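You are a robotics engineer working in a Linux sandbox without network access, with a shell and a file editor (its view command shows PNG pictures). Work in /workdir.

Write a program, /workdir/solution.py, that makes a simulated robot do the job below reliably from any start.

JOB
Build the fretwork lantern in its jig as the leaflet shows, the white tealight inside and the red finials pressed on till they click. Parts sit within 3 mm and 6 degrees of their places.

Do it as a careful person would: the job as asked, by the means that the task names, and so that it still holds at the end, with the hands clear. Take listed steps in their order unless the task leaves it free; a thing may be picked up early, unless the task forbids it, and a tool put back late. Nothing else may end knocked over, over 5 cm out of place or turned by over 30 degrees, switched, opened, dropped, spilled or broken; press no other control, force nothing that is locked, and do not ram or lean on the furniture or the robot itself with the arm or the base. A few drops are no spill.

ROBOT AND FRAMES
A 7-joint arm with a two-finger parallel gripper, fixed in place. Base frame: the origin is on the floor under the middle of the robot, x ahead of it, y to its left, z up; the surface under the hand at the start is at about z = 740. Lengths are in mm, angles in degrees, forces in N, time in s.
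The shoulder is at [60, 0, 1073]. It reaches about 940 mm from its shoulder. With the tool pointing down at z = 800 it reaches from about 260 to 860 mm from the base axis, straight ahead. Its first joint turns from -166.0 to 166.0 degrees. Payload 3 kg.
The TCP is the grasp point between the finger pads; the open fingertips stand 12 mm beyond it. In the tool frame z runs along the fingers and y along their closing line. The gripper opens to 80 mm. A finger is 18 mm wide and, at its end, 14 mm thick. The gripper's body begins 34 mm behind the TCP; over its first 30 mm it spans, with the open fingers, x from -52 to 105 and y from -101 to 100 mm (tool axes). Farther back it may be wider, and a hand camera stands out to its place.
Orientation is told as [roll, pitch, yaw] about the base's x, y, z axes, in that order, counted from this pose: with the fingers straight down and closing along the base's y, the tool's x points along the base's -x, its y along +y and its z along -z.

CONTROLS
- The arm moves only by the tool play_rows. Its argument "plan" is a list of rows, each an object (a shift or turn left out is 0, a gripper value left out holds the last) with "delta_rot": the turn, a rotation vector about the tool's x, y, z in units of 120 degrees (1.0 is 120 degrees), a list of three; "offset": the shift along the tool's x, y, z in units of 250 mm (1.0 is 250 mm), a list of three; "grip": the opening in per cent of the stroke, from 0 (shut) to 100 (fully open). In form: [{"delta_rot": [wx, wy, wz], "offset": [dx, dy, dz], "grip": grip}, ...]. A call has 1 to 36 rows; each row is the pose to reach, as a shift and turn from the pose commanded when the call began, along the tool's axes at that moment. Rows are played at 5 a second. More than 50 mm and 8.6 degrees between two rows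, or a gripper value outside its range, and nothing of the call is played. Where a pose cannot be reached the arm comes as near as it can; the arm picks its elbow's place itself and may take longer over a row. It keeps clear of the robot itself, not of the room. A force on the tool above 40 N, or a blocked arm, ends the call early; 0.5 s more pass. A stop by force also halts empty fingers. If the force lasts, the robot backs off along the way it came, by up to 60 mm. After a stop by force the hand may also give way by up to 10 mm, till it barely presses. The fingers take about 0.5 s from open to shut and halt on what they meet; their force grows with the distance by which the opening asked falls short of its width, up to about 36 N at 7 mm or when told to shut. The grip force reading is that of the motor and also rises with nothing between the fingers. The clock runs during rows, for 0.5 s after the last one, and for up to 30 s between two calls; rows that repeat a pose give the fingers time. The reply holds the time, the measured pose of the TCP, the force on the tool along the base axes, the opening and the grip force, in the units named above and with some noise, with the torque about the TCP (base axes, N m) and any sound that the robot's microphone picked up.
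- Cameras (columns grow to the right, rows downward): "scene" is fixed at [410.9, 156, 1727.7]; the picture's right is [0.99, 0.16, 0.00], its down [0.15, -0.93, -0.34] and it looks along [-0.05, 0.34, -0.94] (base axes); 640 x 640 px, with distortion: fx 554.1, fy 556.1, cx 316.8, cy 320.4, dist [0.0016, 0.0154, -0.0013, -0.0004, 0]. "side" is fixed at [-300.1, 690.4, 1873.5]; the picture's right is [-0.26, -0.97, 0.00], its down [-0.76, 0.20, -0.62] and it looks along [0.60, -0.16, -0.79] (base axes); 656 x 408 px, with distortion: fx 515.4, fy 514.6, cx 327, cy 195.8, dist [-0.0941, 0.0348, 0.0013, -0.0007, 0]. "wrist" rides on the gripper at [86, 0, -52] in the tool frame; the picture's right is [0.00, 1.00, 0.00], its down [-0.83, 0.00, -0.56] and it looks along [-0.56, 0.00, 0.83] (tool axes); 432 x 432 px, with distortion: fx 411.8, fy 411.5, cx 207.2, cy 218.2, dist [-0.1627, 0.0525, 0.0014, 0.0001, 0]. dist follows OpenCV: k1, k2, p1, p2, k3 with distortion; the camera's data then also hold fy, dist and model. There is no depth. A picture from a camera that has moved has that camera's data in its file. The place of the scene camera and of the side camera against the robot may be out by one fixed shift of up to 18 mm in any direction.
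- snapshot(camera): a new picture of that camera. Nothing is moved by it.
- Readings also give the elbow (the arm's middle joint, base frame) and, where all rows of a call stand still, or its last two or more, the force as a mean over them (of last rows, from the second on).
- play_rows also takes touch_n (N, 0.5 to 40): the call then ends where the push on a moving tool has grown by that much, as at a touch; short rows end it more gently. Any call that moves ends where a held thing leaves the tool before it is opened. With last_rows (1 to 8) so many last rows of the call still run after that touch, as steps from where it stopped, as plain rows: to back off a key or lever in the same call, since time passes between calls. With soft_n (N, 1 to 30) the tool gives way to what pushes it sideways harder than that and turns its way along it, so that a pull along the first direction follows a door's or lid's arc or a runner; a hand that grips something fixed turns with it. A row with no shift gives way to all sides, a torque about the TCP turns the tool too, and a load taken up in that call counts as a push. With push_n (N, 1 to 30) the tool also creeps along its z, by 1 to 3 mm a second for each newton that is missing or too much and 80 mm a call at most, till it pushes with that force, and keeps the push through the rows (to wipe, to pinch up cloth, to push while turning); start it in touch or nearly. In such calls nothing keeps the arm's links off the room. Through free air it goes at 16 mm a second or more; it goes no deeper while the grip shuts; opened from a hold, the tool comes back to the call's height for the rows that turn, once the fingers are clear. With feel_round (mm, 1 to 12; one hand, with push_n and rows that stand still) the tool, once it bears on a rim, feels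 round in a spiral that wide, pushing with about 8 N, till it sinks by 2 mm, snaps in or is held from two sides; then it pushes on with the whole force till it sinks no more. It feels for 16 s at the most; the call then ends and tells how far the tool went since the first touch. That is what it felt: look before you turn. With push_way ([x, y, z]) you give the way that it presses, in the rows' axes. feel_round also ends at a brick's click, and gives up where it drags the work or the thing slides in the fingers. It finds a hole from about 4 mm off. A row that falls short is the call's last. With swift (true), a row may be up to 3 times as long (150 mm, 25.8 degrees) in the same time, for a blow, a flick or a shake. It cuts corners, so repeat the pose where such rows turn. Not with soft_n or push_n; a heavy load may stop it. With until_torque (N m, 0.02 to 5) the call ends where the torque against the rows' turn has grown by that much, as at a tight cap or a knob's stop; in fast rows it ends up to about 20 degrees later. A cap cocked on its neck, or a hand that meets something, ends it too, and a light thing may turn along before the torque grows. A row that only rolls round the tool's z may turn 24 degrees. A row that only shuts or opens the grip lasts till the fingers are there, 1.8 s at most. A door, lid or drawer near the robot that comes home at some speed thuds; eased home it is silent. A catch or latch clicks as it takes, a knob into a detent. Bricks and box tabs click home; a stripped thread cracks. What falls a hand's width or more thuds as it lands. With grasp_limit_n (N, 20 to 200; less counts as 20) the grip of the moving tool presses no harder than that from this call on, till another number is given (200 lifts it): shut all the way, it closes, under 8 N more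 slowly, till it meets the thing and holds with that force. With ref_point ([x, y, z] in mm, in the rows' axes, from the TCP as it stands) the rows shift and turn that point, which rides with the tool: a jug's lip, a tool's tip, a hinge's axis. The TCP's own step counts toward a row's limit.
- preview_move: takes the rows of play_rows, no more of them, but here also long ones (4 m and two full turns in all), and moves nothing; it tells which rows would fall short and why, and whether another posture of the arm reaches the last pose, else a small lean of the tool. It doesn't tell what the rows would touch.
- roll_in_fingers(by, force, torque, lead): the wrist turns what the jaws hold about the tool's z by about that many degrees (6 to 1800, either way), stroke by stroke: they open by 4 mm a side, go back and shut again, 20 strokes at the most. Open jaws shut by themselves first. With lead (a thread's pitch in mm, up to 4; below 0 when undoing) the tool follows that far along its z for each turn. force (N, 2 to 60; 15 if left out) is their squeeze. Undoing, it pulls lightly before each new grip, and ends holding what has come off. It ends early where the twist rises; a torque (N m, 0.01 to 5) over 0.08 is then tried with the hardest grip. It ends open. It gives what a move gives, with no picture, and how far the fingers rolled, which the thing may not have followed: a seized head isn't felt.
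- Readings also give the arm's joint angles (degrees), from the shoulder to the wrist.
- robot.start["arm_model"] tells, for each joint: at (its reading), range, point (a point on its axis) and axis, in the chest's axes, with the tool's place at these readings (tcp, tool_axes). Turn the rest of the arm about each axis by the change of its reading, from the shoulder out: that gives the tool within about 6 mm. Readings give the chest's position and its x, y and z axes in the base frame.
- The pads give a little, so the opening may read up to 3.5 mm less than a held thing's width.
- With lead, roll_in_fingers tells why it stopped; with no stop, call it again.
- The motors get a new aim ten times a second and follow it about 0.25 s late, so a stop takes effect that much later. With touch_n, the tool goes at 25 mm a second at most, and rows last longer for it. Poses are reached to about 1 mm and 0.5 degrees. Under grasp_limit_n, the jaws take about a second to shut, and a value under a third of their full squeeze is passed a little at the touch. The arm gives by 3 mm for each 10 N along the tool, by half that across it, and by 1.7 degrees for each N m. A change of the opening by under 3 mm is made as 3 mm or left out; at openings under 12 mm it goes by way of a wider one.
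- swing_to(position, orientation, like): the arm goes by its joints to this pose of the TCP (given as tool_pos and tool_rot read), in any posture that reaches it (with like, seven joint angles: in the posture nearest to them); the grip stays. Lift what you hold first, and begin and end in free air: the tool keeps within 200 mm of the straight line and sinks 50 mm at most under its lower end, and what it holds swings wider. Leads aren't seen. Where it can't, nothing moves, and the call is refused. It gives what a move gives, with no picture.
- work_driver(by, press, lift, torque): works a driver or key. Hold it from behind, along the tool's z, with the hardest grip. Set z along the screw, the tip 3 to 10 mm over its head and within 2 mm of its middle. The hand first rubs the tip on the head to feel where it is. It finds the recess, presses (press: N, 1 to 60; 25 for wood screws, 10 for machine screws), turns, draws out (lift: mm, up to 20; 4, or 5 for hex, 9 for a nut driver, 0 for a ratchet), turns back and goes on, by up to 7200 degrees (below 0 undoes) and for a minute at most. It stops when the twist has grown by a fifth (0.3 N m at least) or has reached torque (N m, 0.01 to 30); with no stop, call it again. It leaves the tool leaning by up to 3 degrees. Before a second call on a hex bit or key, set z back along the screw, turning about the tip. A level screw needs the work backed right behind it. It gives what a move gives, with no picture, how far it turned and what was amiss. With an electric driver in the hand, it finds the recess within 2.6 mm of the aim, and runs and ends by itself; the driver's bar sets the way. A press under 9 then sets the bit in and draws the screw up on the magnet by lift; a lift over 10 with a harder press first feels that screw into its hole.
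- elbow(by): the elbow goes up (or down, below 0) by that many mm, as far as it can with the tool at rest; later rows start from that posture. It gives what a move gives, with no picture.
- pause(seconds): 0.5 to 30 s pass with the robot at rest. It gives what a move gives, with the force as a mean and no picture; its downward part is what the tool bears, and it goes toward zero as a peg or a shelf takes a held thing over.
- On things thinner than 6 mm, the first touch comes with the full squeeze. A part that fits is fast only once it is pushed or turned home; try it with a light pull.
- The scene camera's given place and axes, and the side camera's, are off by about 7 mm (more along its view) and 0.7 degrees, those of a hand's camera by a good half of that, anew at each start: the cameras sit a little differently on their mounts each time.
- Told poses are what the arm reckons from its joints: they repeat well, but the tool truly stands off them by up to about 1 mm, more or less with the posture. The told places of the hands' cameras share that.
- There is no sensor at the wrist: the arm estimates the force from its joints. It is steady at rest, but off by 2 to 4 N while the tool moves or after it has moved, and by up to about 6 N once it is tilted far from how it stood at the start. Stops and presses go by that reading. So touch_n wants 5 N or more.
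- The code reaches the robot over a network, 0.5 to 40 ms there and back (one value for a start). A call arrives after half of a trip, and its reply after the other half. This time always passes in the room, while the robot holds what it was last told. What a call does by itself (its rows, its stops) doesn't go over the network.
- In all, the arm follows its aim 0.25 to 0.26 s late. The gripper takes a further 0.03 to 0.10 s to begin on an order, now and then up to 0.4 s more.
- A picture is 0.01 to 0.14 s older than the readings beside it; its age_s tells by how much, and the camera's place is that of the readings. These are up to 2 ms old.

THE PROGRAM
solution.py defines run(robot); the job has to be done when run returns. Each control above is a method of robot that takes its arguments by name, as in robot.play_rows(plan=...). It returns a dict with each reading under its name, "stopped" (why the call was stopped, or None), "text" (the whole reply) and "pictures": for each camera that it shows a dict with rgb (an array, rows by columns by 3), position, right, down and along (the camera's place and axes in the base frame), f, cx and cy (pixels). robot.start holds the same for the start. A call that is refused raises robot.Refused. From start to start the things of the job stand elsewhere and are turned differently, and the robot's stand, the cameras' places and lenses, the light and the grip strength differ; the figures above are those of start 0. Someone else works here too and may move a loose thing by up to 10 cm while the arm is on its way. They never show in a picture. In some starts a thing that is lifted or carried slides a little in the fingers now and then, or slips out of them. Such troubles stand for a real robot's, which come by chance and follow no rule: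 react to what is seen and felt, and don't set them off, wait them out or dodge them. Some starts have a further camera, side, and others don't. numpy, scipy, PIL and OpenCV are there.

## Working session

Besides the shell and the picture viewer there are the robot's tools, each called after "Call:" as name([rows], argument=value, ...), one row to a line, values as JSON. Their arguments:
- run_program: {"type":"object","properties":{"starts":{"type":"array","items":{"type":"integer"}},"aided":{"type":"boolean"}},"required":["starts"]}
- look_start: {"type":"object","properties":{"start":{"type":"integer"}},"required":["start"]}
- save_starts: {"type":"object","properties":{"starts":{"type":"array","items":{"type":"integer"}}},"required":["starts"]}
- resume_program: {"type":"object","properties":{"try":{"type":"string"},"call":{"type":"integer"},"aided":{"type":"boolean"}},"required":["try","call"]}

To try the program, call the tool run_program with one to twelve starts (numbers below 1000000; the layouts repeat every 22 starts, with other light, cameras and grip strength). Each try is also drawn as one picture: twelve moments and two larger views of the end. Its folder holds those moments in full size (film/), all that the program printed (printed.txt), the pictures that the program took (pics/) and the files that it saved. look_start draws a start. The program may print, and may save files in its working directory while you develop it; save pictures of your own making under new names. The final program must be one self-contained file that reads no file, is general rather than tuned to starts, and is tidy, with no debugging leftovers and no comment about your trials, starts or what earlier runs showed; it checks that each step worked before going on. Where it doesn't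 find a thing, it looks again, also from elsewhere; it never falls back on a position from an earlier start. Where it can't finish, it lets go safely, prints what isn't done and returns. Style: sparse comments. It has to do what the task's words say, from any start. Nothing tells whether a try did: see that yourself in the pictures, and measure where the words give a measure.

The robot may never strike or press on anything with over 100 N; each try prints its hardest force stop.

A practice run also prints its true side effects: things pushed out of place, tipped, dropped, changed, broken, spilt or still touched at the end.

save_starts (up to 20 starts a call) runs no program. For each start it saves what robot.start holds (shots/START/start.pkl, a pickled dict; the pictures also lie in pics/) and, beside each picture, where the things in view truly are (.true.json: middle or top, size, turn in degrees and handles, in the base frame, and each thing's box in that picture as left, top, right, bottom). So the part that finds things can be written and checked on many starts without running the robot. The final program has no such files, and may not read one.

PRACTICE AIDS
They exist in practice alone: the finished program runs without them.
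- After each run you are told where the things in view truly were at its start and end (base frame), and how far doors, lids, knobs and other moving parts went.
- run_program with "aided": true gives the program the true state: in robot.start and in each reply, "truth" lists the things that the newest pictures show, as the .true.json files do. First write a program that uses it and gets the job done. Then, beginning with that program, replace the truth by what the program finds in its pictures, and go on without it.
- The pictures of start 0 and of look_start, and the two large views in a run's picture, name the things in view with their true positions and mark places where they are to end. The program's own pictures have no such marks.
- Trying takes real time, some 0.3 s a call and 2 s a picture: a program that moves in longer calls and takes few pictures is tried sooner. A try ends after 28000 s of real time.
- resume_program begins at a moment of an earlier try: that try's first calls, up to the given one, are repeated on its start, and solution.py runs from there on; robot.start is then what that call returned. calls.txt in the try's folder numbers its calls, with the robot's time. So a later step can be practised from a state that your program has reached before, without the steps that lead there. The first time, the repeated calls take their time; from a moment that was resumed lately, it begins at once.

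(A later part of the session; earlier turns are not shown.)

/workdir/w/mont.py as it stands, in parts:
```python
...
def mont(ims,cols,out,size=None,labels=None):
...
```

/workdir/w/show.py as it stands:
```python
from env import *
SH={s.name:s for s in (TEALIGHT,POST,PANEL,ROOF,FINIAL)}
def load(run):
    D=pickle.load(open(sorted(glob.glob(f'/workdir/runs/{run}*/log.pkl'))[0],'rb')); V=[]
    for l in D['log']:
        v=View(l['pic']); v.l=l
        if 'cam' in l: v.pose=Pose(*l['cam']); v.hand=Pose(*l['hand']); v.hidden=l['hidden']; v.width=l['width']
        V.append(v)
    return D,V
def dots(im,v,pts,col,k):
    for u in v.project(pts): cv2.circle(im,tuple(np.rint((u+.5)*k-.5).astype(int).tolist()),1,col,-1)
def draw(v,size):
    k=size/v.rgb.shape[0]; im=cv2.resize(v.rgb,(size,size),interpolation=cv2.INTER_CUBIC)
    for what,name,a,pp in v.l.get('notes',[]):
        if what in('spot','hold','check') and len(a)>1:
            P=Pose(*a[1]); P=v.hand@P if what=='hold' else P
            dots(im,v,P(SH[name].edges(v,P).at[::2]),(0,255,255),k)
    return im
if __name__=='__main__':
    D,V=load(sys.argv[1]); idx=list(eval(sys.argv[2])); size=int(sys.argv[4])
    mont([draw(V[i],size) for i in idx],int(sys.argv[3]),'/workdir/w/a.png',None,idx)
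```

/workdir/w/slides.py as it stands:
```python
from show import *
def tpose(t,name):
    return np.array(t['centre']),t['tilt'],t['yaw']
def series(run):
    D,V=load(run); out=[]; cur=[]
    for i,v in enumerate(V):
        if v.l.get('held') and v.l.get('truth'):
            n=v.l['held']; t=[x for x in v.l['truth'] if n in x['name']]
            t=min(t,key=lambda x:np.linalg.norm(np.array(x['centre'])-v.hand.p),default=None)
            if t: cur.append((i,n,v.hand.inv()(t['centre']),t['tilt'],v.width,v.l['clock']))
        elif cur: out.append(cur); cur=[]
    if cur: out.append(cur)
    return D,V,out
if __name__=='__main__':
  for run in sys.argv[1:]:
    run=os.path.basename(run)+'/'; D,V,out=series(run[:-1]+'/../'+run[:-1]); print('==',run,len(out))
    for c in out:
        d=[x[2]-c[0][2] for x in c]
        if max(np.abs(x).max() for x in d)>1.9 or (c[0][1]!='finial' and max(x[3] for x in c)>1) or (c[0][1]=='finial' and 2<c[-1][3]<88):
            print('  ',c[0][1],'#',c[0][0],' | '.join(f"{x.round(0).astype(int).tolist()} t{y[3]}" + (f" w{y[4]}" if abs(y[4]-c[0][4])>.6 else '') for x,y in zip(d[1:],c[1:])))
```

Call:
run_program(starts=[2,6,7,8,9,10,11,13,15,16,17,19], aided=true)

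```text
start 2: the program ran to its end; ended at 672 s after 552 calls; force stops 0; side effects: none; picture: runs/015_start2/film.png
truly, at the start (base frame, mm): white tealight middle [711.0, -270.0, 748.0], turned 115.0 degrees; lantern roof middle [517.0, -303.0, 755.0], turned 109.0 degrees; grooved post middle [581.0, 60.0, 815.0], turned -90.0 degrees; fretwork panel middle [581.0, 180.0, 794.0], turned -90.0 degrees; grooved post middle [637.0, 60.0, 815.0], turned 0.0 degrees; fretwork panel middle [637.0, 180.0, 794.0], turned -90.0 degrees; grooved post middle [693.0, 60.0, 815.0], turned 0.0 degrees; fretwork panel middle [693.0, 180.0, 794.0], turned -90.0 degrees; grooved post middle [749.0, 60.0, 815.0], turned -90.0 degrees; fretwork panel middle [749.0, 180.0, 794.0], turned -90.0 degrees; red finial middle [558.0, -35.0, 750.0], turned -146.0 degrees; red finial middle [760.0, -366.0, 750.0], turned 37.0 degrees; red finial middle [569.0, -442.0, 750.0], turned 141.0 degrees; red finial middle [744.0, -429.0, 750.0], turned -165.0 degrees
truly, at the end (base frame, mm): white tealight middle [665.0, -110.0, 763.0], turned 113.0 degrees; lantern roof middle [665.0, -110.0, 877.0], turned 90.0 degrees; grooved post middle [617.0, -62.0, 815.0], turned -90.0 degrees; fretwork panel middle [665.0, -62.0, 812.0], turned 180.0 degrees; grooved post middle [713.0, -62.0, 814.0], turned 180.0 degrees; fretwork panel middle [617.0, -110.0, 812.0], turned -90.0 degrees; grooved post middle [617.0, -158.0, 814.0], turned 0.0 degrees; fretwork panel middle [713.0, -111.0, 812.0], turned -90.0 degrees; grooved post middle [713.0, -159.0, 815.0], turned 90.0 degrees; fretwork panel middle [665.0, -158.0, 812.0], turned 180.0 degrees; red finial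 middle [617.0, -158.0, 885.0], turned -135.0 degrees; red finial middle [713.0, -62.0, 885.0], turned -30.0 degrees; red finial middle [713.0, -158.0, 885.0], turned -91.0 degrees; red finial middle [617.0, -62.0, 885.0], turned -147.0 degrees
clock 671.7 real 463

start 6: the program ran to its end; ended at 658 s after 519 calls; force stops 0; side effects: none; picture: runs/015_start6/film.png
truly, at the start (base frame, mm): white tealight middle [888.0, -290.0, 748.0], turned -87.0 degrees; lantern roof middle [535.0, -259.0, 755.0], turned -57.0 degrees; grooved post middle [581.0, 210.0, 815.0], turned -90.0 degrees; fretwork panel middle [581.0, 330.0, 794.0], turned -90.0 degrees; grooved post middle [637.0, 210.0, 815.0], turned 0.0 degrees; fretwork panel middle [637.0, 330.0, 794.0], turned -90.0 degrees; grooved post middle [693.0, 210.0, 815.0], turned 0.0 degrees; fretwork panel middle [693.0, 330.0, 794.0], turned -90.0 degrees; grooved post middle [749.0, 210.0, 815.0], turned -90.0 degrees; fretwork panel middle [749.0, 330.0, 794.0], turned -90.0 degrees; red finial middle [763.0, -104.0, 750.0], turned -139.0 degrees; red finial middle [658.0, -95.0, 750.0], turned -161.0 degrees; red finial middle [721.0, -277.0, 750.0], turned 145.0 degrees; red finial middle [606.0, -75.0, 750.0], turned 91.0 degrees
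truly, at the end (base frame, mm): white tealight middle [666.0, 40.0, 763.0], turned 102.0 degrees; lantern roof middle [665.0, 40.0, 877.0], turned 0.0 degrees; grooved post middle [617.0, 88.0, 815.0], turned -90.0 degrees; fretwork panel middle [666.0, 88.0, 812.0], turned 180.0 degrees; grooved post middle [713.0, 88.0, 814.0], turned 180.0 degrees; fretwork panel middle [617.0, 40.0, 812.0], turned -90.0 degrees; grooved post middle [617.0, -8.0, 814.0], turned 0.0 degrees; fretwork panel middle [713.0, 40.0, 812.0], turned -90.0 degrees; grooved post middle [713.0, -8.0, 814.0], turned 90.0 degrees; fretwork panel middle [666.0, -9.0, 812.0], turned 180.0 degrees; red finial middle [617.0, -8.0, 885.0], turned -128.0 degrees; red finial middle [617.0, 88.0, 885.0], turned -149.0 degrees; red finial middle [713.0, -8.0, 885.0], turned -89.0 degrees; red finial middle [713.0, 88.0, 885.0], turned -29.0 degrees
clock 658.2 real 456

start 7: the program ran to its end; ended at 607 s after 494 calls; force stops 0; side effects: none; picture: runs/015_start7/film.png
truly, at the start (base frame, mm): white tealight middle [702.0, -378.0, 748.0], turned 68.0 degrees; lantern roof middle [430.0, -162.0, 755.0], turned 3.0 degrees; grooved post middle [581.0, 110.0, 815.0], turned -90.0 degrees; fretwork panel middle [581.0, 230.0, 794.0], turned -90.0 degrees; grooved post middle [637.0, 110.0, 815.0], turned 0.0 degrees; fretwork panel middle [637.0, 230.0, 794.0], turned -90.0 degrees; grooved post middle [693.0, 110.0, 815.0], turned 0.0 degrees; fretwork panel middle [693.0, 230.0, 794.0], turned -90.0 degrees; grooved post middle [749.0, 110.0, 815.0], turned -90.0 degrees; fretwork panel middle [749.0, 230.0, 794.0], turned -90.0 degrees; red finial middle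 [655.0, -224.0, 750.0], turned 65.0 degrees; red finial middle [790.0, 52.0, 750.0], turned 34.0 degrees; red finial middle [539.0, -426.0, 750.0], turned 59.0 degrees; red finial middle [773.0, -141.0, 750.0], turned -12.0 degrees; lantern base middle [665.0, -60.0, 751.0], turned -90.0 degrees
truly, at the end (base frame, mm): white tealight middle [665.0, -61.0, 763.0], turned 104.0 degrees; lantern roof middle [665.0, -60.0, 877.0], turned 0.0 degrees; grooved post middle [617.0, -13.0, 815.0], turned -90.0 degrees; fretwork panel middle [666.0, -12.0, 812.0], turned 180.0 degrees; grooved post middle [713.0, -13.0, 814.0], turned 180.0 degrees; fretwork panel middle [617.0, -60.0, 812.0], turned -90.0 degrees; grooved post middle [618.0, -109.0, 814.0], turned 1.0 degrees; fretwork panel middle [713.0, -61.0, 812.0], turned -90.0 degrees; grooved post middle [714.0, -108.0, 815.0], turned 90.0 degrees; fretwork panel middle [666.0, -108.0, 812.0], turned -180.0 degrees; red finial middle [713.0, -13.0, 885.0], turned -65.0 degrees; red finial middle [618.0, -13.0, 885.0], turned -121.0 degrees; red finial middle [714.0, -108.0, 885.0], turned -65.0 degrees; red finial middle [618.0, -109.0, 885.0], turned -18.0 degrees
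clock 607.4 real 437

start 8: the program ran to its end; ended at 678 s after 553 calls; force stops 0; side effects: none; picture: runs/015_start8/film.png
truly, at the start (base frame, mm): white tealight middle [901.0, -231.0, 748.0], turned 4.0 degrees; lantern roof middle [621.0, -167.0, 755.0], turned -87.0 degrees; grooved post middle [581.0, 210.0, 815.0], turned -90.0 degrees; fretwork panel middle [581.0, 330.0, 794.0], turned -90.0 degrees; grooved post middle [637.0, 210.0, 815.0], turned 0.0 degrees; fretwork panel middle [637.0, 330.0, 794.0], turned -90.0 degrees; grooved post middle [693.0, 210.0, 815.0], turned 0.0 degrees; fretwork panel middle [693.0, 330.0, 794.0], turned -90.0 degrees; grooved post middle [749.0, 210.0, 815.0], turned -90.0 degrees; fretwork panel middle [749.0, 330.0, 794.0], turned -90.0 degrees; red finial middle [752.0, -181.0, 750.0], turned -21.0 degrees; red finial middle [501.0, 48.0, 750.0], turned -91.0 degrees; red finial middle [752.0, -287.0, 750.0], turned 175.0 degrees; red finial middle [525.0, -24.0, 750.0], turned 127.0 degrees; lantern base middle [665.0, 40.0, 751.0], turned -90.0 degrees
truly, at the end (base frame, mm): white tealight middle [665.0, 40.0, 763.0], turned -171.0 degrees; lantern roof middle [665.0, 40.0, 877.0], turned -90.0 degrees; grooved post middle [617.0, 88.0, 815.0], turned -89.0 degrees; fretwork panel middle [666.0, 88.0, 812.0], turned 180.0 degrees; grooved post middle [713.0, 88.0, 814.0], turned -180.0 degrees; fretwork panel middle [617.0, 40.0, 812.0], turned -90.0 degrees; grooved post middle [618.0, -9.0, 814.0], turned 1.0 degrees; fretwork panel middle [713.0, 40.0, 812.0], turned -90.0 degrees; grooved post middle [714.0, -8.0, 815.0], turned 91.0 degrees; fretwork panel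 middle [666.0, -8.0, 812.0], turned 180.0 degrees; red finial middle [617.0, 87.0, 885.0], turned -117.0 degrees; red finial middle [713.0, 88.0, 885.0], turned -64.0 degrees; red finial middle [618.0, -9.0, 885.0], turned -86.0 degrees; red finial middle [714.0, -8.0, 885.0], turned -68.0 degrees
clock 678.3 real 479

start 9: the program ran to its end; ended at 309 s after 265 calls; force stops 0; side effects: none; picture: runs/015_start9/film.png
truly, at the start (base frame, mm): white tealight middle [628.0, -410.0, 748.0], turned 151.0 degrees; lantern roof middle [636.0, -275.0, 755.0], turned -7.0 degrees; grooved post middle [581.0, 110.0, 815.0], turned -90.0 degrees; fretwork panel middle [581.0, 230.0, 794.0], turned -90.0 degrees; grooved post middle [637.0, 110.0, 815.0], turned 0.0 degrees; fretwork panel middle [637.0, 230.0, 794.0], turned -90.0 degrees; grooved post middle [693.0, 110.0, 815.0], turned 0.0 degrees; fretwork panel middle [693.0, 230.0, 794.0], turned -90.0 degrees; grooved post middle [749.0, 110.0, 815.0], turned -90.0 degrees; fretwork panel middle [749.0, 230.0, 794.0], turned -90.0 degrees; red finial middle [794.0, -320.0, 750.0], turned 107.0 degrees; red finial middle [790.0, -14.0, 750.0], turned -8.0 degrees; red finial middle [746.0, -197.0, 750.0], turned -164.0 degrees; red finial middle [685.0, -396.0, 750.0], turned -16.0 degrees; lantern base middle [665.0, -60.0, 751.0], turned -90.0 degrees
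truly, at the end (base frame, mm): white tealight middle [664.0, -61.0, 763.0], turned 179.0 degrees; lantern roof middle [636.0, -275.0, 755.0], turned -7.0 degrees; grooved post middle [581.0, 110.0, 815.0], turned -90.0 degrees; fretwork panel middle [581.0, 230.0, 794.0], turned -90.0 degrees; grooved post middle [637.0, 110.0, 815.0], turned 0.0 degrees; fretwork panel middle [637.0, 230.0, 794.0], turned -90.0 degrees; grooved post middle [693.0, 110.0, 815.0], turned 0.0 degrees; fretwork panel middle [693.0, 230.0, 794.0], turned -90.0 degrees; grooved post middle [777.0, -40.0, 761.0], turned 0.0 degrees; fretwork panel middle [749.0, 230.0, 794.0], turned -90.0 degrees; red finial middle [794.0, -320.0, 750.0], turned 107.0 degrees; red finial middle [826.0, 27.0, 750.0], turned -170.0 degrees; red finial middle [746.0, -197.0, 750.0], turned -164.0 degrees; red finial middle [685.0, -396.0, 750.0], turned -16.0 degrees
Stopped: the post is not where it was. Not done: the posts, the panels, the roof, the finials.
clock 308.7 real 240

start 10: the program ran to its end; ended at 680 s after 533 calls; force stops 0; side effects: none; picture: runs/015_start10/film.png
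truly, at the start (base frame, mm): white tealight middle [782.0, -217.0, 748.0], turned 121.0 degrees; lantern roof middle [438.0, -166.0, 755.0], turned 178.0 degrees; grooved post middle [581.0, 110.0, 815.0], turned -90.0 degrees; fretwork panel middle [581.0, 230.0, 794.0], turned -90.0 degrees; grooved post middle [637.0, 110.0, 815.0], turned 0.0 degrees; fretwork panel middle [637.0, 230.0, 794.0], turned -90.0 degrees; grooved post middle [693.0, 110.0, 815.0], turned 0.0 degrees; fretwork panel middle [693.0, 230.0, 794.0], turned -90.0 degrees; grooved post middle [749.0, 110.0, 815.0], turned -90.0 degrees; fretwork panel middle [749.0, 230.0, 794.0], turned -90.0 degrees; red finial middle [604.0, -175.0, 750.0], turned 29.0 degrees; red finial middle [764.0, 44.0, 750.0], turned 178.0 degrees; red finial middle [563.0, -375.0, 750.0], turned 77.0 degrees; red finial middle [551.0, -211.0, 750.0], turned 137.0 degrees
truly, at the end (base frame, mm): white tealight middle [665.0, -60.0, 763.0], turned 145.0 degrees; lantern roof middle [665.0, -60.0, 877.0], turned 180.0 degrees; grooved post middle [617.0, -12.0, 815.0], turned -90.0 degrees; fretwork panel middle [666.0, -12.0, 812.0], turned 180.0 degrees; grooved post middle [713.0, -12.0, 814.0], turned -180.0 degrees; fretwork panel middle [617.0, -60.0, 812.0], turned -90.0 degrees; grooved post middle [617.0, -108.0, 814.0], turned 0.0 degrees; fretwork panel middle [713.0, -60.0, 812.0], turned -90.0 degrees; grooved post middle [713.0, -108.0, 814.0], turned 90.0 degrees; fretwork panel middle [665.0, -108.0, 812.0], turned 180.0 degrees; red finial middle [713.0, -108.0, 885.0], turned -163.0 degrees; red finial middle [713.0, -12.0, 885.0], turned -30.0 degrees; red finial middle [617.0, -108.0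, 885.0], turned -61.0 degrees; red finial middle [618.0, -12.0, 885.0], turned -115.0 degrees
clock 680.0 real 455

start 11: the program ran to its end; ended at 658 s after 533 calls; force stops 0; side effects: none; picture: runs/015_start11/film.png
truly, at the start (base frame, mm): white tealight middle [786.0, -40.0, 748.0], turned 177.0 degrees; lantern roof middle [535.0, -36.0, 755.0], turned 123.0 degrees; grooved post middle [581.0, 310.0, 815.0], turned -90.0 degrees; fretwork panel middle [581.0, 430.0, 794.0], turned -90.0 degrees; grooved post middle [637.0, 310.0, 815.0], turned 0.0 degrees; fretwork panel middle [637.0, 430.0, 794.0], turned -90.0 degrees; grooved post middle [693.0, 310.0, 815.0], turned 0.0 degrees; fretwork panel middle [693.0, 430.0, 794.0], turned -90.0 degrees; grooved post middle [749.0, 310.0, 815.0], turned -90.0 degrees; fretwork panel middle [749.0, 430.0, 794.0], turned -90.0 degrees; red finial middle [539.0, 236.0, 750.0], turned 150.0 degrees; red finial middle [698.0, -131.0, 750.0], turned 62.0 degrees; red finial middle [838.0, -239.0, 750.0], turned -148.0 degrees; red finial middle [714.0, -61.0, 750.0], turned -40.0 degrees
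truly, at the end (base frame, mm): white tealight middle [665.0, 140.0, 763.0], turned 179.0 degrees; lantern roof middle [665.0, 140.0, 877.0], turned 180.0 degrees; grooved post middle [617.0, 188.0, 815.0], turned -90.0 degrees; fretwork panel middle [666.0, 188.0, 812.0], turned 180.0 degrees; grooved post middle [714.0, 188.0, 814.0], turned -180.0 degrees; fretwork panel middle [617.0, 140.0, 812.0], turned -90.0 degrees; grooved post middle [617.0, 92.0, 814.0], turned 0.0 degrees; fretwork panel middle [713.0, 140.0, 812.0], turned -90.0 degrees; grooved post middle [713.0, 92.0, 814.0], turned 90.0 degrees; fretwork panel middle [665.0, 92.0, 812.0], turned 0.0 degrees; red finial middle [617.0, 92.0, 885.0], turned -107.0 degrees; red finial middle [714.0, 188.0, 885.0], turned -29.0 degrees; red finial middle [713.0, 92.0, 885.0], turned -35.0 degrees; red finial middle [617.0, 188.0, 885.0], turned -105.0 degrees
clock 657.6 real 468

start 13: the program ran to its end; ended at 918 s after 702 calls; force stops 0; side effects: none; picture: runs/015_start13/film.png
truly, at the start (base frame, mm): white tealight middle [752.0, -154.0, 748.0], turned 0.0 degrees; lantern roof middle [598.0, -181.0, 755.0], turned 126.0 degrees; grooved post middle [581.0, 210.0, 815.0], turned -90.0 degrees; fretwork panel middle [581.0, 330.0, 794.0], turned -90.0 degrees; grooved post middle [637.0, 210.0, 815.0], turned 0.0 degrees; fretwork panel middle [637.0, 330.0, 794.0], turned -90.0 degrees; grooved post middle [693.0, 210.0, 815.0], turned 0.0 degrees; fretwork panel middle [693.0, 330.0, 794.0], turned -90.0 degrees; grooved post middle [749.0, 210.0, 815.0], turned -90.0 degrees; fretwork panel middle [749.0, 330.0, 794.0], turned -90.0 degrees; red finial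 middle [564.0, -52.0, 750.0], turned 136.0 degrees; red finial middle [724.0, -229.0, 750.0], turned 15.0 degrees; red finial middle [885.0, -172.0, 750.0], turned 146.0 degrees; red finial middle [786.0, -231.0, 750.0], turned -173.0 degrees
truly, at the end (base frame, mm): white tealight middle [664.0, 40.0, 763.0], turned 11.0 degrees; lantern roof middle [665.0, 40.0, 877.0], turned 180.0 degrees; grooved post middle [617.0, 88.0, 815.0], turned -90.0 degrees; fretwork panel middle [666.0, 89.0, 812.0], turned 180.0 degrees; grooved post middle [713.0, 88.0, 814.0], turned 180.0 degrees; fretwork panel middle [617.0, 40.0, 812.0], turned -90.0 degrees; grooved post middle [617.0, -8.0, 814.0], turned 0.0 degrees; fretwork panel middle [712.0, 40.0, 812.0], turned -90.0 degrees; grooved post middle [713.0, -8.0, 815.0], turned 89.0 degrees; fretwork panel middle [665.0, -8.0, 812.0], turned 180.0 degrees; red finial middle [713.0, 88.0, 885.0], turned -64.0 degrees; red finial middle [617.0, 88.0, 885.0], turned 28.0 degrees; red finial middle [617.0, -8.0, 885.0], turned -118.0 degrees; red finial middle [713.0, -8.0, 885.0], turned -88.0 degrees
clock 918.3 real 621

start 15: the program ran to its end; ended at 592 s after 500 calls; force stops 0; side effects: none; picture: runs/015_start15/film.png
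truly, at the start (base frame, mm): white tealight middle [682.0, -179.0, 748.0], turned 43.0 degrees; lantern roof middle [483.0, -147.0, 755.0], turned 171.0 degrees; grooved post middle [581.0, 160.0, 815.0], turned -90.0 degrees; fretwork panel middle [581.0, 280.0, 794.0], turned -90.0 degrees; grooved post middle [637.0, 160.0, 815.0], turned 0.0 degrees; fretwork panel middle [637.0, 280.0, 794.0], turned -90.0 degrees; grooved post middle [693.0, 160.0, 815.0], turned 0.0 degrees; fretwork panel middle [693.0, 280.0, 794.0], turned -90.0 degrees; grooved post middle [749.0, 160.0, 815.0], turned -90.0 degrees; fretwork panel middle [749.0, 280.0, 794.0], turned -90.0 degrees; red finial middle [810.0, 221.0, 750.0], turned -119.0 degrees; red finial middle [803.0, -188.0, 750.0], turned 99.0 degrees; red finial middle [649.0, -317.0, 750.0], turned 28.0 degrees; red finial middle [577.0, -251.0, 750.0], turned -111.0 degrees; lantern base middle [665.0, -10.0, 751.0], turned -90.0 degrees
truly, at the end (base frame, mm): white tealight middle [665.0, -10.0, 763.0], turned 48.0 degrees; lantern roof middle [665.0, -10.0, 877.0], turned -179.0 degrees; grooved post middle [617.0, 38.0, 814.0], turned -90.0 degrees; fretwork panel middle [665.0, 38.0, 812.0], turned 180.0 degrees; grooved post middle [713.0, 39.0, 815.0], turned -180.0 degrees; fretwork panel middle [617.0, -10.0, 812.0], turned -89.0 degrees; grooved post middle [617.0, -58.0, 815.0], turned 1.0 degrees; fretwork panel middle [713.0, -10.0, 812.0], turned -90.0 degrees; grooved post middle [713.0, -57.0, 814.0], turned 91.0 degrees; fretwork panel middle [666.0, -58.0, 812.0], turned -180.0 degrees; red finial middle [892.0, 285.0, 750.0], turned 160.0 degrees; red finial middle [713.0, 39.0,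 885.0], turned -57.0 degrees; red finial middle [713.0, -57.0, 885.0], turned -91.0 degrees; red finial middle [617.0, -58.0, 885.0], turned -93.0 degrees
Stopped: no finial can be reached. Not done: the finials.
clock 592.1 real 438

start 16: the program ran to its end; ended at 665 s after 532 calls; force stops 0; side effects: none; picture: runs/015_start16/film.png
truly, at the start (base frame, mm): white tealight middle [536.0, 8.0, 748.0], turned 157.0 degrees; lantern roof middle [573.0, -121.0, 755.0], turned 22.0 degrees; grooved post middle [581.0, 260.0, 815.0], turned -90.0 degrees; fretwork panel middle [581.0, 380.0, 794.0], turned -90.0 degrees; grooved post middle [637.0, 260.0, 815.0], turned 0.0 degrees; fretwork panel middle [637.0, 380.0, 794.0], turned -90.0 degrees; grooved post middle [693.0, 260.0, 815.0], turned 0.0 degrees; fretwork panel middle [693.0, 380.0, 794.0], turned -90.0 degrees; grooved post middle [749.0, 260.0, 815.0], turned -90.0 degrees; fretwork panel middle [749.0, 380.0, 794.0], turned -90.0 degrees; red finial middle [778.0, -240.0, 750.0], turned 73.0 degrees; red finial middle [802.0, 80.0, 750.0], turned 168.0 degrees; red finial middle [692.0, -38.0, 750.0], turned 135.0 degrees; red finial middle [739.0, -37.0, 750.0], turned 123.0 degrees
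truly, at the end (base frame, mm): white tealight middle [666.0, 91.0, 763.0], turned 159.0 degrees; lantern roof middle [665.0, 91.0, 877.0], turned 0.0 degrees; grooved post middle [617.0, 138.0, 815.0], turned -91.0 degrees; fretwork panel middle [666.0, 139.0, 812.0], turned -180.0 degrees; grooved post middle [713.0, 138.0, 814.0], turned -180.0 degrees; fretwork panel middle [618.0, 90.0, 812.0], turned -90.0 degrees; grooved post middle [617.0, 42.0, 814.0], turned 0.0 degrees; fretwork panel middle [713.0, 90.0, 812.0], turned -90.0 degrees; grooved post middle [713.0, 43.0, 815.0], turned 90.0 degrees; fretwork panel middle [666.0, 42.0, 812.0], turned -179.0 degrees; red finial middle [713.0, 43.0, 885.0], turned -61.0 degrees; red finial middle [617.0, 42.0, 885.0], turned -134.0 degrees; red finial middle [617.0, 138.0, 885.0], turned -30.0 degrees; red finial middle [713.0, 138.0, 885.0], turned -60.0 degrees
clock 665.4 real 460

start 17: the program ran to its end; ended at 652 s after 514 calls; force stops 0; side effects: none; picture: runs/015_start17/film.png
truly, at the start (base frame, mm): white tealight middle [631.0, -303.0, 748.0], turned -126.0 degrees; lantern roof middle [473.0, -32.0, 755.0], turned -163.0 degrees; grooved post middle [581.0, 210.0, 815.0], turned -90.0 degrees; fretwork panel middle [581.0, 330.0, 794.0], turned -90.0 degrees; grooved post middle [637.0, 210.0, 815.0], turned 0.0 degrees; fretwork panel middle [637.0, 330.0, 794.0], turned -90.0 degrees; grooved post middle [693.0, 210.0, 815.0], turned 0.0 degrees; fretwork panel middle [693.0, 330.0, 794.0], turned -90.0 degrees; grooved post middle [749.0, 210.0, 815.0], turned -90.0 degrees; fretwork panel middle [749.0, 330.0, 794.0], turned -90.0 degrees; red finial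 middle [653.0, -123.0, 750.0], turned 36.0 degrees; red finial middle [794.0, -12.0, 750.0], turned 38.0 degrees; red finial middle [789.0, -163.0, 750.0], turned 76.0 degrees; red finial middle [877.0, -279.0, 750.0], turned -34.0 degrees; lantern base middle [665.0, 40.0, 751.0], turned -90.0 degrees
truly, at the end (base frame, mm): white tealight middle [665.0, 40.0, 763.0], turned -80.0 degrees; lantern roof middle [665.0, 40.0, 877.0], turned -180.0 degrees; grooved post middle [617.0, 88.0, 815.0], turned -91.0 degrees; fretwork panel middle [665.0, 88.0, 812.0], turned 180.0 degrees; grooved post middle [713.0, 88.0, 814.0], turned -180.0 degrees; fretwork panel middle [616.0, 40.0, 812.0], turned -90.0 degrees; grooved post middle [617.0, -8.0, 814.0], turned 0.0 degrees; fretwork panel middle [712.0, 40.0, 812.0], turned -90.0 degrees; grooved post middle [713.0, -8.0, 815.0], turned 90.0 degrees; fretwork panel middle [665.0, -8.0, 812.0], turned 180.0 degrees; red finial middle [713.0, 88.0, 885.0], turned -64.0 degrees; red finial middle [713.0, -8.0, 885.0], turned -77.0 degrees; red finial middle [617.0, 88.0, 885.0], turned -117.0 degrees; red finial middle [617.0, -8.0, 885.0], turned -104.0 degrees
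clock 651.6 real 460

start 19: the program ran to its end; ended at 318 s after 258 calls; force stops 0; side effects: none; picture: runs/015_start19/film.png
truly, at the start (base frame, mm): white tealight middle [697.0, 468.0, 748.0], turned -148.0 degrees; lantern roof middle [396.0, 355.0, 755.0], turned 93.0 degrees; grooved post middle [298.0, 595.0, 815.0], turned -45.0 degrees; fretwork panel middle [213.0, 680.0, 794.0], turned -45.0 degrees; grooved post middle [337.0, 634.0, 815.0], turned 45.0 degrees; fretwork panel middle [252.0, 719.0, 794.0], turned -45.0 degrees; grooved post middle [377.0, 674.0, 815.0], turned 45.0 degrees; fretwork panel middle [292.0, 759.0, 794.0], turned -45.0 degrees; grooved post middle [416.0, 713.0, 815.0], turned -45.0 degrees; fretwork panel middle [332.0, 798.0, 794.0], turned -45.0 degrees; red finial middle [605.0, 484.0, 750.0], turned 174.0 degrees; red finial middle [488.0, 699.0, 750.0], turned 10.0 degrees; red finial middle [587.0, 577.0, 750.0], turned 93.0 degrees; red finial middle [586.0, 266.0, 750.0], turned -124.0 degrees
truly, at the end (base frame, mm): white tealight middle [477.0, 533.0, 763.0], turned -123.0 degrees; lantern roof middle [396.0, 355.0, 755.0], turned 93.0 degrees; grooved post middle [410.0, 534.0, 814.0], turned -45.0 degrees; fretwork panel middle [213.0, 680.0, 794.0], turned -45.0 degrees; grooved post middle [478.0, 601.0, 814.0], turned -135.0 degrees; fretwork panel middle [252.0, 719.0, 794.0], turned -45.0 degrees; grooved post middle [478.0, 465.0, 814.0], turned 45.0 degrees; fretwork panel middle [292.0, 759.0, 794.0], turned -45.0 degrees; grooved post middle [545.0, 533.0, 814.0], turned 135.0 degrees; fretwork panel middle [331.0, 798.0, 794.0], turned -45.0 degrees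; red finial middle [605.0, 484.0, 750.0], turned 174.0 degrees; red finial middle [466.0, 246.0, 750.0], turned 90.0 degrees; red finial middle [278.0, 437.0, 750.0], turned -164.0 degrees; red finial middle [586.0, 266.0, 750.0], turned -124.0 degrees
Stopped: there is no clear way. Not done: the panels, the roof, the finials.
clock 318.4 real 253
```

```bash
cd /workdir && for s in 2 6 7 8 9 10 11 13 15 16 17 19; do echo "== $s"; grep -h -E "MISHAP|SLID|REFUSED|>>|press (post|panel|roof)" runs/015_start$s/notes.txt | grep -v "{} snap" | cut -c1-150 | head -14; done
```

```text
== 2
 410.9 #83 REFUSED  [-14.2  -1.8   0.4 153.   82.1  33.   47.5] [ -23.68   12.15    2.06  131.29   89.6    36.59 -128.93] z 897.8 F [ 1.3 -2.1 -0.6] 
 586.5 #112 hold finial SLID 4.666666666666667
 592.4 #113 hold finial SLID -5.0
 598.1 #114 MISHAP  the finial sits askew in the fingers z 909.8 F [ 1.8 -1.  -0.4] 
== 6
 224.6 #44 press post None [ 0.48 -0.56  0.51] z 896.4 F [0.  0.  2.9] STOP
 522.2    >> the held thing left the tool; the commanded pose is now the measured one {} thud z 967.2 F [-0.9 -0.8 -1. ] w 0.0
 522.2 #97 MISHAP  the hand met something on its way z 967.2 F [-0.9 -0.8 -1. ] STOP
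 617.1 #114 REFUSED  [-30.9   3.1   0.4 137.4  59.5  54.9  51.1] [   6.68    5.89    0.98  135.45   89.62   25.28 -117.94] z 955.0 F [-3.3  0.2  2.6] 
== 7
== 8
  84.2    >> stopped in row 4: the held thing left the tool; the commanded pose is now the measured one {} None z 916.4 F [-0.5  1.2 -1.2] w 0.0
  84.2 #13 MISHAP  the hand met something on its way z 916.4 F [-0.5  1.2 -1.2] STOP
 317.9    >> stopped in row 3: the held thing left the tool; the commanded pose is now the measured one {} None z 873.1 F [-0.6  1.  -1.5] w 0.0
 317.9 #65 MISHAP  the panel slipped in the fingers z 873.1 F [-0.6  1.  -1.5] STOP
== 9
 114.8 #22 MISHAP  the finial is not between the fingers z 753.1 F [-0.1  1.   1.4] 
 153.5    >> the held thing left the tool; the commanded pose is now the measured one {} None z 904.6 F [ 0.2 -1.   1.3] w 0.0
 153.5 #31 MISHAP  the hand met something on its way z 904.6 F [ 0.2 -1.   1.3] STOP
 177.9 #38 MISHAP  the post is not where it was z 919.9 F [-0.3  1.9  1.1] 
 204.5 #45 MISHAP  the post is not where it was z 919.9 F [-0.3  0.2  2.4] 
 230.5 #52 MISHAP  the post is not where it was z 919.8 F [ 0.2 -0.1  0.8] 
 253.2 #59 MISHAP  the post is not where it was z 920.3 F [-0.1  0.   0. ] 
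 276.2 #66 MISHAP  the post is not where it was z 919.7 F [-0.5 -0.1  1.4] 
 300.2 #73 MISHAP  the post is not where it was z 920.4 F [0.  0.5 1.8] 
== 10
  92.4 #16 hold tealight SLID 4.333333333333333
 638.5 #115 REFUSED  [-43.2   4.3   0.5 135.6  57.5  55.9  50.9] [  -7.12    5.68    1.1   135.49   79.98   33.76 -119.1 ] z 954.9 F [-3.   0.2  2.2] 
== 11
 316.1    >> stopped in row 3: the held thing left the tool; the commanded pose is now the measured one {} None z 873.4 F [ 1.7 -1.4 -0.5] w 0.0
 316.1 #66 MISHAP  the panel slipped in the fingers z 873.4 F [ 1.7 -1.4 -0.5] STOP
 457.1    >> stopped in row 4: the held thing left the tool; the commanded pose is now the measured one {} None z 936.4 F [-0.1 -1.2  2.3] w 0.0
 457.1 #92 MISHAP  the hand met something on its way z 936.4 F [-0.1 -1.2  2.3] STOP
 531.7    >> stopped in row 5: the held thing left the tool; the commanded pose is now the measured one {} None z 762.5 F [ 1.2 -1.   0.7] w 0.0
 531.7 #105 MISHAP  the finial slipped out of the fingers z 762.5 F [ 1.2 -1.   0.7] STOP
 626.1 #121 REFUSED  [ 17.1   6.9   0.5 135.6   9.2  17.9 -48.9] [ 43.02  15.4   -8.59 131.54  76.47 -22.68 -47.69] z 955.5 F [-0.9 -2.8 -0.2] 
== 13
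 424.1 #83 REFUSED  [-18.   -1.5  -0.2 156.8  82.9  35.8  40.3] [  -8.43    9.14    1.46  135.33   90.83   36.96 -130.66] z 874.7 F [-1.4  1.8  0.4] 
 433.1 #85 MISHAP  the finial sits askew in the fingers z 929.7 F [-4.3  1.7 -0.4] 
 433.1 #86 REFUSED  [ -11.8    9.1    4.9  135.4   90.9   36.1 -130.7] [-18.11  -1.68  -0.24 156.72  82.45  35.99  40.62] z 929.7 F [-4.3  1.7 -0.4] 
 474.5 #91 REFUSED  [-17.8  -1.7  -0.3 156.8  83.3  35.8  40.4] [  -8.46    9.21    1.47  135.33   90.91   36.97 -130.78] z 876.5 F [-1.4  0.9 -0.7] 
 483.4 #93 MISHAP  the finial sits askew in the fingers z 929.6 F [-3.4  2.6 -1.1] 
 483.4 #94 REFUSED  [ -11.7    9.2    4.7  135.4   90.7   36.4 -130.8] [-17.82  -1.66  -0.23 156.66  82.9   35.74  40.73] z 929.6 F [-3.4  2.6 -1.1] 
 526.3 #99 REFUSED  [-17.6  -1.8  -0.4 157.   83.7  35.4  40.3] [  -8.43    9.26    1.47  135.29   90.94   36.95 -130.79] z 875.6 F [-2.3  1.6 -0.6] 
 535.3 #101 MISHAP  the finial sits askew in the fingers z 929.4 F [-3.3  2.5 -0.5] 
 535.3 #102 REFUSED  [ -11.5    9.2    4.5  135.3   90.4   36.4 -130.3] [-17.53  -1.66  -0.23 156.73  83.66  35.4   40.69] z 929.4 F [-3.3  2.5 -0.5] 
 579.0 #107 REFUSED  [-16.3  -1.7  -1.7 156.8  83.5  35.3  40.6] [  -8.47    9.14    1.46  135.37   90.84   36.98 -130.72] z 875.9 F [-2.8  2.4 -1.2] 
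 588.0 #109 MISHAP  the finial sits askew in the fingers z 929.8 F [-3.4  1.   0.1] 
 588.0 #110 REFUSED  [ -10.5    9.3    3.4  135.2   90.1   37.  -130.1] [-17.56  -1.8   -0.26 156.81  83.73  35.33  40.8 ] z 929.8 F [-3.4  1.   0.1] 
 629.7 #115 REFUSED  [-17.5  -2.1   0.4 157.   84.5  34.4  41.1] [  -8.42    9.25    1.47  135.29   90.93   36.94 -130.77] z 877.5 F [-3.   1.7  0.2] 
 638.6 #117 MISHAP  the finial sits askew in the fingers z 929.6 F [-4.   2.1  0.5] 
== 15
 394.6 #80 REFUSED  [-31.1  23.3  -0.2 113.1  26.   57.4  47.6] [ -27.42   29.63    3.92  107.89   54.8    85.17 -140.9 ] z 895.2 F [-0.8 -1.2  1.8] 
 532.3 #102 MISHAP  the finial is not where it was z 819.7 F [-1.   0.6  1.6] 
 540.9 #105 MISHAP  no finial can be reached z 1059.4 F [-0.8  0.8  0.1] 
 548.7 #108 MISHAP  no finial can be reached z 1059.6 F [-1.6 -0.8  0. ] 
 556.7 #111 MISHAP  no finial can be reached z 1059.8 F [-0.6 -0.4  0.4] 
 564.3 #114 MISHAP  no finial can be reached z 1059.9 F [-0.8 -1.6  0.7] 
 571.9 #117 MISHAP  no finial can be reached z 1060.1 F [-1.   0.3  0.4] 
 579.3 #120 MISHAP  no finial can be reached z 1060.3 F [-1.8  0.9 -0.9] 
 586.8 #123 MISHAP  no finial can be reached z 1059.5 F [-0.8 -0.2  1.2] 
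== 16
 422.7 #83 REFUSED  [  5.4  -1.2   1.  149.5  93.7  23.8  53.9] [   4.72    8.32   -0.32  135.46  118.15   22.12 -137.12] z 916.0 F [-2.5  0.2  2.1] 
 504.2 #95 MISHAP  the finial is not between the fingers z 759.2 F [ 0.3 -1.   0.8] 
== 17
== 19
```

```bash
cd /workdir && python3 w/slides.py runs/015_* 2>&1 | cut -c1-170; grep -n -B8 -A3 -m1 MISHAP runs/015_start9/notes.txt | cut -c1-190
```

```text
== 015_start10/ 18
   tealight # 12 [0, 0, 1] t0 | [0, 0, 0] t1 | [0, 0, 0] t1 | [0, 0, 5] t0 | [0, 0, 5] t0
   post # 24 [0, 0, -1] t0 | [0, 2, 0] t0 | [0, 2, -1] t0
   finial # 101 [1, -1, 0] t83
   finial # 114 [0, 0, 1] t90 | [-1, 0, 1] t3 | [-1, 0, 1] t3 | [-1, 0, 1] t3
== 015_start11/ 18
   post # 35 [0, 1, 0] t0 | [0, 2, 0] t0 | [1, 2, 0] t0
   panel # 65 [-1, 0, 40] t0 w0.0 | [-1, 0, 40] t0 w0.0
   finial # 91 [0, -1, 0] t90 | [141, 43, 116] t0 w0.0
   finial # 104 [1, 0, 0] t90 | [34, -7, 2] t89 w0.0
   finial # 120 [0, 0, 1] t90 | [0, 2, 2] t0 | [0, 2, 2] t0 | [0, 1, 1] t0
== 015_start13/ 22
   finial # 82 [1, 0, 0] t106 | [1, -1, -1] t16 | [1, -1, -1] t16 | [1, -1, -1] t16
   finial # 90 [1, 0, 0] t107 | [1, -1, 0] t17 | [1, -1, 0] t17 | [1, -1, 0] t17
   finial # 98 [0, 0, 0] t105 | [0, -1, -1] t15 | [0, -1, -1] t15 | [0, -1, -1] t15
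   finial # 106 [1, 1, 0] t106 | [1, -1, -1] t16 | [1, -1, -1] t16 | [1, -1, -1] t16
   finial # 114 [0, 0, -1] t106 | [0, -2, 0] t16 | [0, -2, 0] t16 | [0, -2, 0] t16
== 015_start15/ 14
   post # 23 [0, 0, 1] t0 | [0, -3, 1] t0 | [0, -2, 0] t0
== 015_start16/ 17
== 015_start17/ 18
   finial # 26 [0, 0, 0] t85
   post # 29 [1, 0, 1] t1 | [0, 2, 1] t1 | [1, 2, 0] t0
   post # 41 [1, 0, 0] t0 | [2, -1, 1] t1 | [2, -1, 0] t1
   finial # 92 [0, 0, 0] t90 | [-2, -1, 1] t0 | [-2, -1, 1] t0 | [-2, -1, 1] t0
== 015_start19/ 8
   post # 26 [0, -1, 1] t0 | [1, -2, 1] t0 | [1, -3, 1] t0
   post # 41 [0, -1, 0] t0 | [1, -2, 0] t0 | [0, -3, 1] t0
== 015_start2/ 18
   post # 38 [0, -1, 1] t1 | [0, -2, 0] t0 | [1, -1, 0] t0
   finial # 109 [0, 0, 0] t106 | [0, 0, 0] t17 | [0, 0, 0] t17 | [0, 0, -1] t16 | [0, 0, -1] t16 | [0, 0, -1] t16
   finial # 119 [0, 0, 0] t105 | [0, 0, 0] t15 | [0, 0, 0] t15 | [0, 1, 0] t15
== 015_start6/ 17
   post # 41 [0, 0, 1] t0 | [0, 0, 0] t0 | [1, 0, 6] t0
   finial # 96 [0, 1, 0] t90 | [-53, -133, 50] t0 w0.0
== 015_start7/ 17
   finial # 89 [0, 0, -2] t87 w18.2 | [0, -1, -2] t4 w18.2 | [0, -1, -2] t4 w18.2 | [0, -1, -2] t4 w18.2
== 015_start8/ 19
   tealight # 12 [0, -1, 1] t0 | [-95, -2, 124] t0 w0.0
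   panel # 64 [-1, -1, 39] t3 w0.0 | [-1, -1, 39] t3 w0.0
== 015_start9/ 2
   post # 30 [0, 0, 1] t0 | [-57, -7, 104] t103 w0.0
11-  92.4 #17 check tealight 0.80 [-0.6  -0.33  0.67]
12-  96.6 #18 grooves post [0.8  0.19 0.08 0.67] z 929.4 F [-0.8  1.2  0.1] 
13-  99.0 #19 grooves post [0.83 0.86 0.11 0.12] z 930.0 F [-1.6  0.4 -0.5] 
14- 101.3 #20 grooves post [0.81 0.84 0.04 0.05] z 929.5 F [-0.5 -0.4  0.6] 
15- 103.6 #21 grooves post [0.97 0.1  0.09 0.78] z 930.3 F [-0.8  1.2  0.1] 
16- 103.6 #21 shut in finial [124.1   45.48   9.8 ] z 930.3 F [-0.8  1.2  0.1] 
17- 107.8 #22 spot finial 0.99 moved [-0.59 -0.82 -0.  ] 11.4 site [114.25  50.6    9.8 ] ('true', array([0.7 , 0.9 , 0.96]))
18- 114.8 #22 grip finial 0.0 F 30.1 [-0.1  1.   1.4] err [ 0.07 -0.48 -0.56 -0.07 -0.27  0.17] rot [  0.  -0. -22.] q [-2. 57.  1. 78. -1. 44. 21.]
19: 114.8 #22 MISHAP  the finial is not between the fingers z 753.1 F [-0.1  1.   1.4] 
20- 114.8 #23 let go  z 753.1 F [-0.1  1.   1.4] 
21- 126.9 #25 grooves post [0.72 0.9  0.17 0.13] z 930.6 F [-0.3  2.   0.4] 
22- 129.0 #26 grooves post [0.83 0.89 0.11 0.13] z 929.5 F [-0.2  1.7  1.3] 
```

```bash
cd /workdir && cat > w/t2.py <<'E'
from slides import *
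ims=[];lab=[]
for run,idx in (('015_start9',[30,31,32,33]),('015_start15',[9,78,102,104]),('015_start11',[67,93,94,106]),('015_start19',[-4,-3,-2,-1])):
    D,V=load(run)
    for i in idx:
        v=V[i]; ims.append(cv2.resize(v.rgb,(480,480),interpolation=cv2.INTER_AREA)); lab.append(f"{run[-2:]} #{i}")
mont(ims,4,'w/a.png',None,lab)
E
python3 w/t2.py; sed -n 24,34p runs/015_start9/notes.txt | cut -c1-190; tail -8 runs/015_start19/notes.txt | cut -c1-200;  grep -A3 "shut in" runs/015_start15/notes.txt | cut -c1-200
```

```text
 133.4 #28 grooves post [0.68 0.81 0.2  0.1 ] z 930.4 F [0.  1.5 1.9] 
 133.4 #28 shut in finial [161.28  84.71   9.8 ] z 930.4 F [0.  1.5 1.9] 
 140.6 #29 spot post 0.87 moved [0.13 0.04 0.  ] 0.2 site [ 84.23 170.43  22.  ] ('true', array([-0.29,  1.  ,  3.75]))
 148.7 #29 grip post 19.7 F 39.3 [ 0.4 -0.3  1.2] err [-0.22  0.69  0.38 -0.11 -0.03 -0.1 ] rot [  0.   0. 180.] q [   9.   41.   -0.   91.    0.   48. -171.]
 148.7 #30 look post w 19.7 [-0.1 -1.8 39.9] 0
 149.9 #31 look post w 19.7 [ 0.1 -1.8 40.7] 0
 153.5    >> the held thing left the tool; the commanded pose is now the measured one {} None z 904.6 F [ 0.2 -1.   1.3] w 0.0
 153.5 #31 MISHAP  the hand met something on its way z 904.6 F [ 0.2 -1.   1.3] STOP
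 153.5 #32 look post w 0.0 [-56.9  -9.3 143.7] 103
 153.5 #32 let go post z 904.6 F [ 0.2 -1.   1.3] STOP
 164.2 #34 grooves post [0.75 0.93 0.18 0.13] z 930.1 F [0.1 1.  0.5] 
 275.9 #49 lowered post [0.3  0.31 0.  ] z 856.8 F [ 0.2 -2.   2.8] 
 275.9 #50 look post w 19.6 [ 0.9 -0.9 41.8] 0
 278.3 #51 check post 0.62 [ 0.3  -0.35 -0.43]
 287.6 #52 spot panel 1.00 moved [-0.24  0.43  0.  ] 0.1 site [ 84.14 290.47   4.  ] ('true', array([-0.27,  0.11,  0.02]))
 293.0 #52 grip panel 3.5 F 34.9 [-0.4 -0.7  0.9] err [-0.17 -0.03 -0.58  0.   -0.18 -0.06] rot [  0.  24. -45.] q [ 65.  74.   0.  36.  25.  63. 100.]
 293.0 #53 look panel w 3.5 [ 5.1 -0.1 49.6] 0
 294.2 #54 look panel w 3.5 [ 5.   0.4 50.3] 0
 301.1 #54 let go panel z 1038.8 F [-1.  -1.4  0.4] 
```

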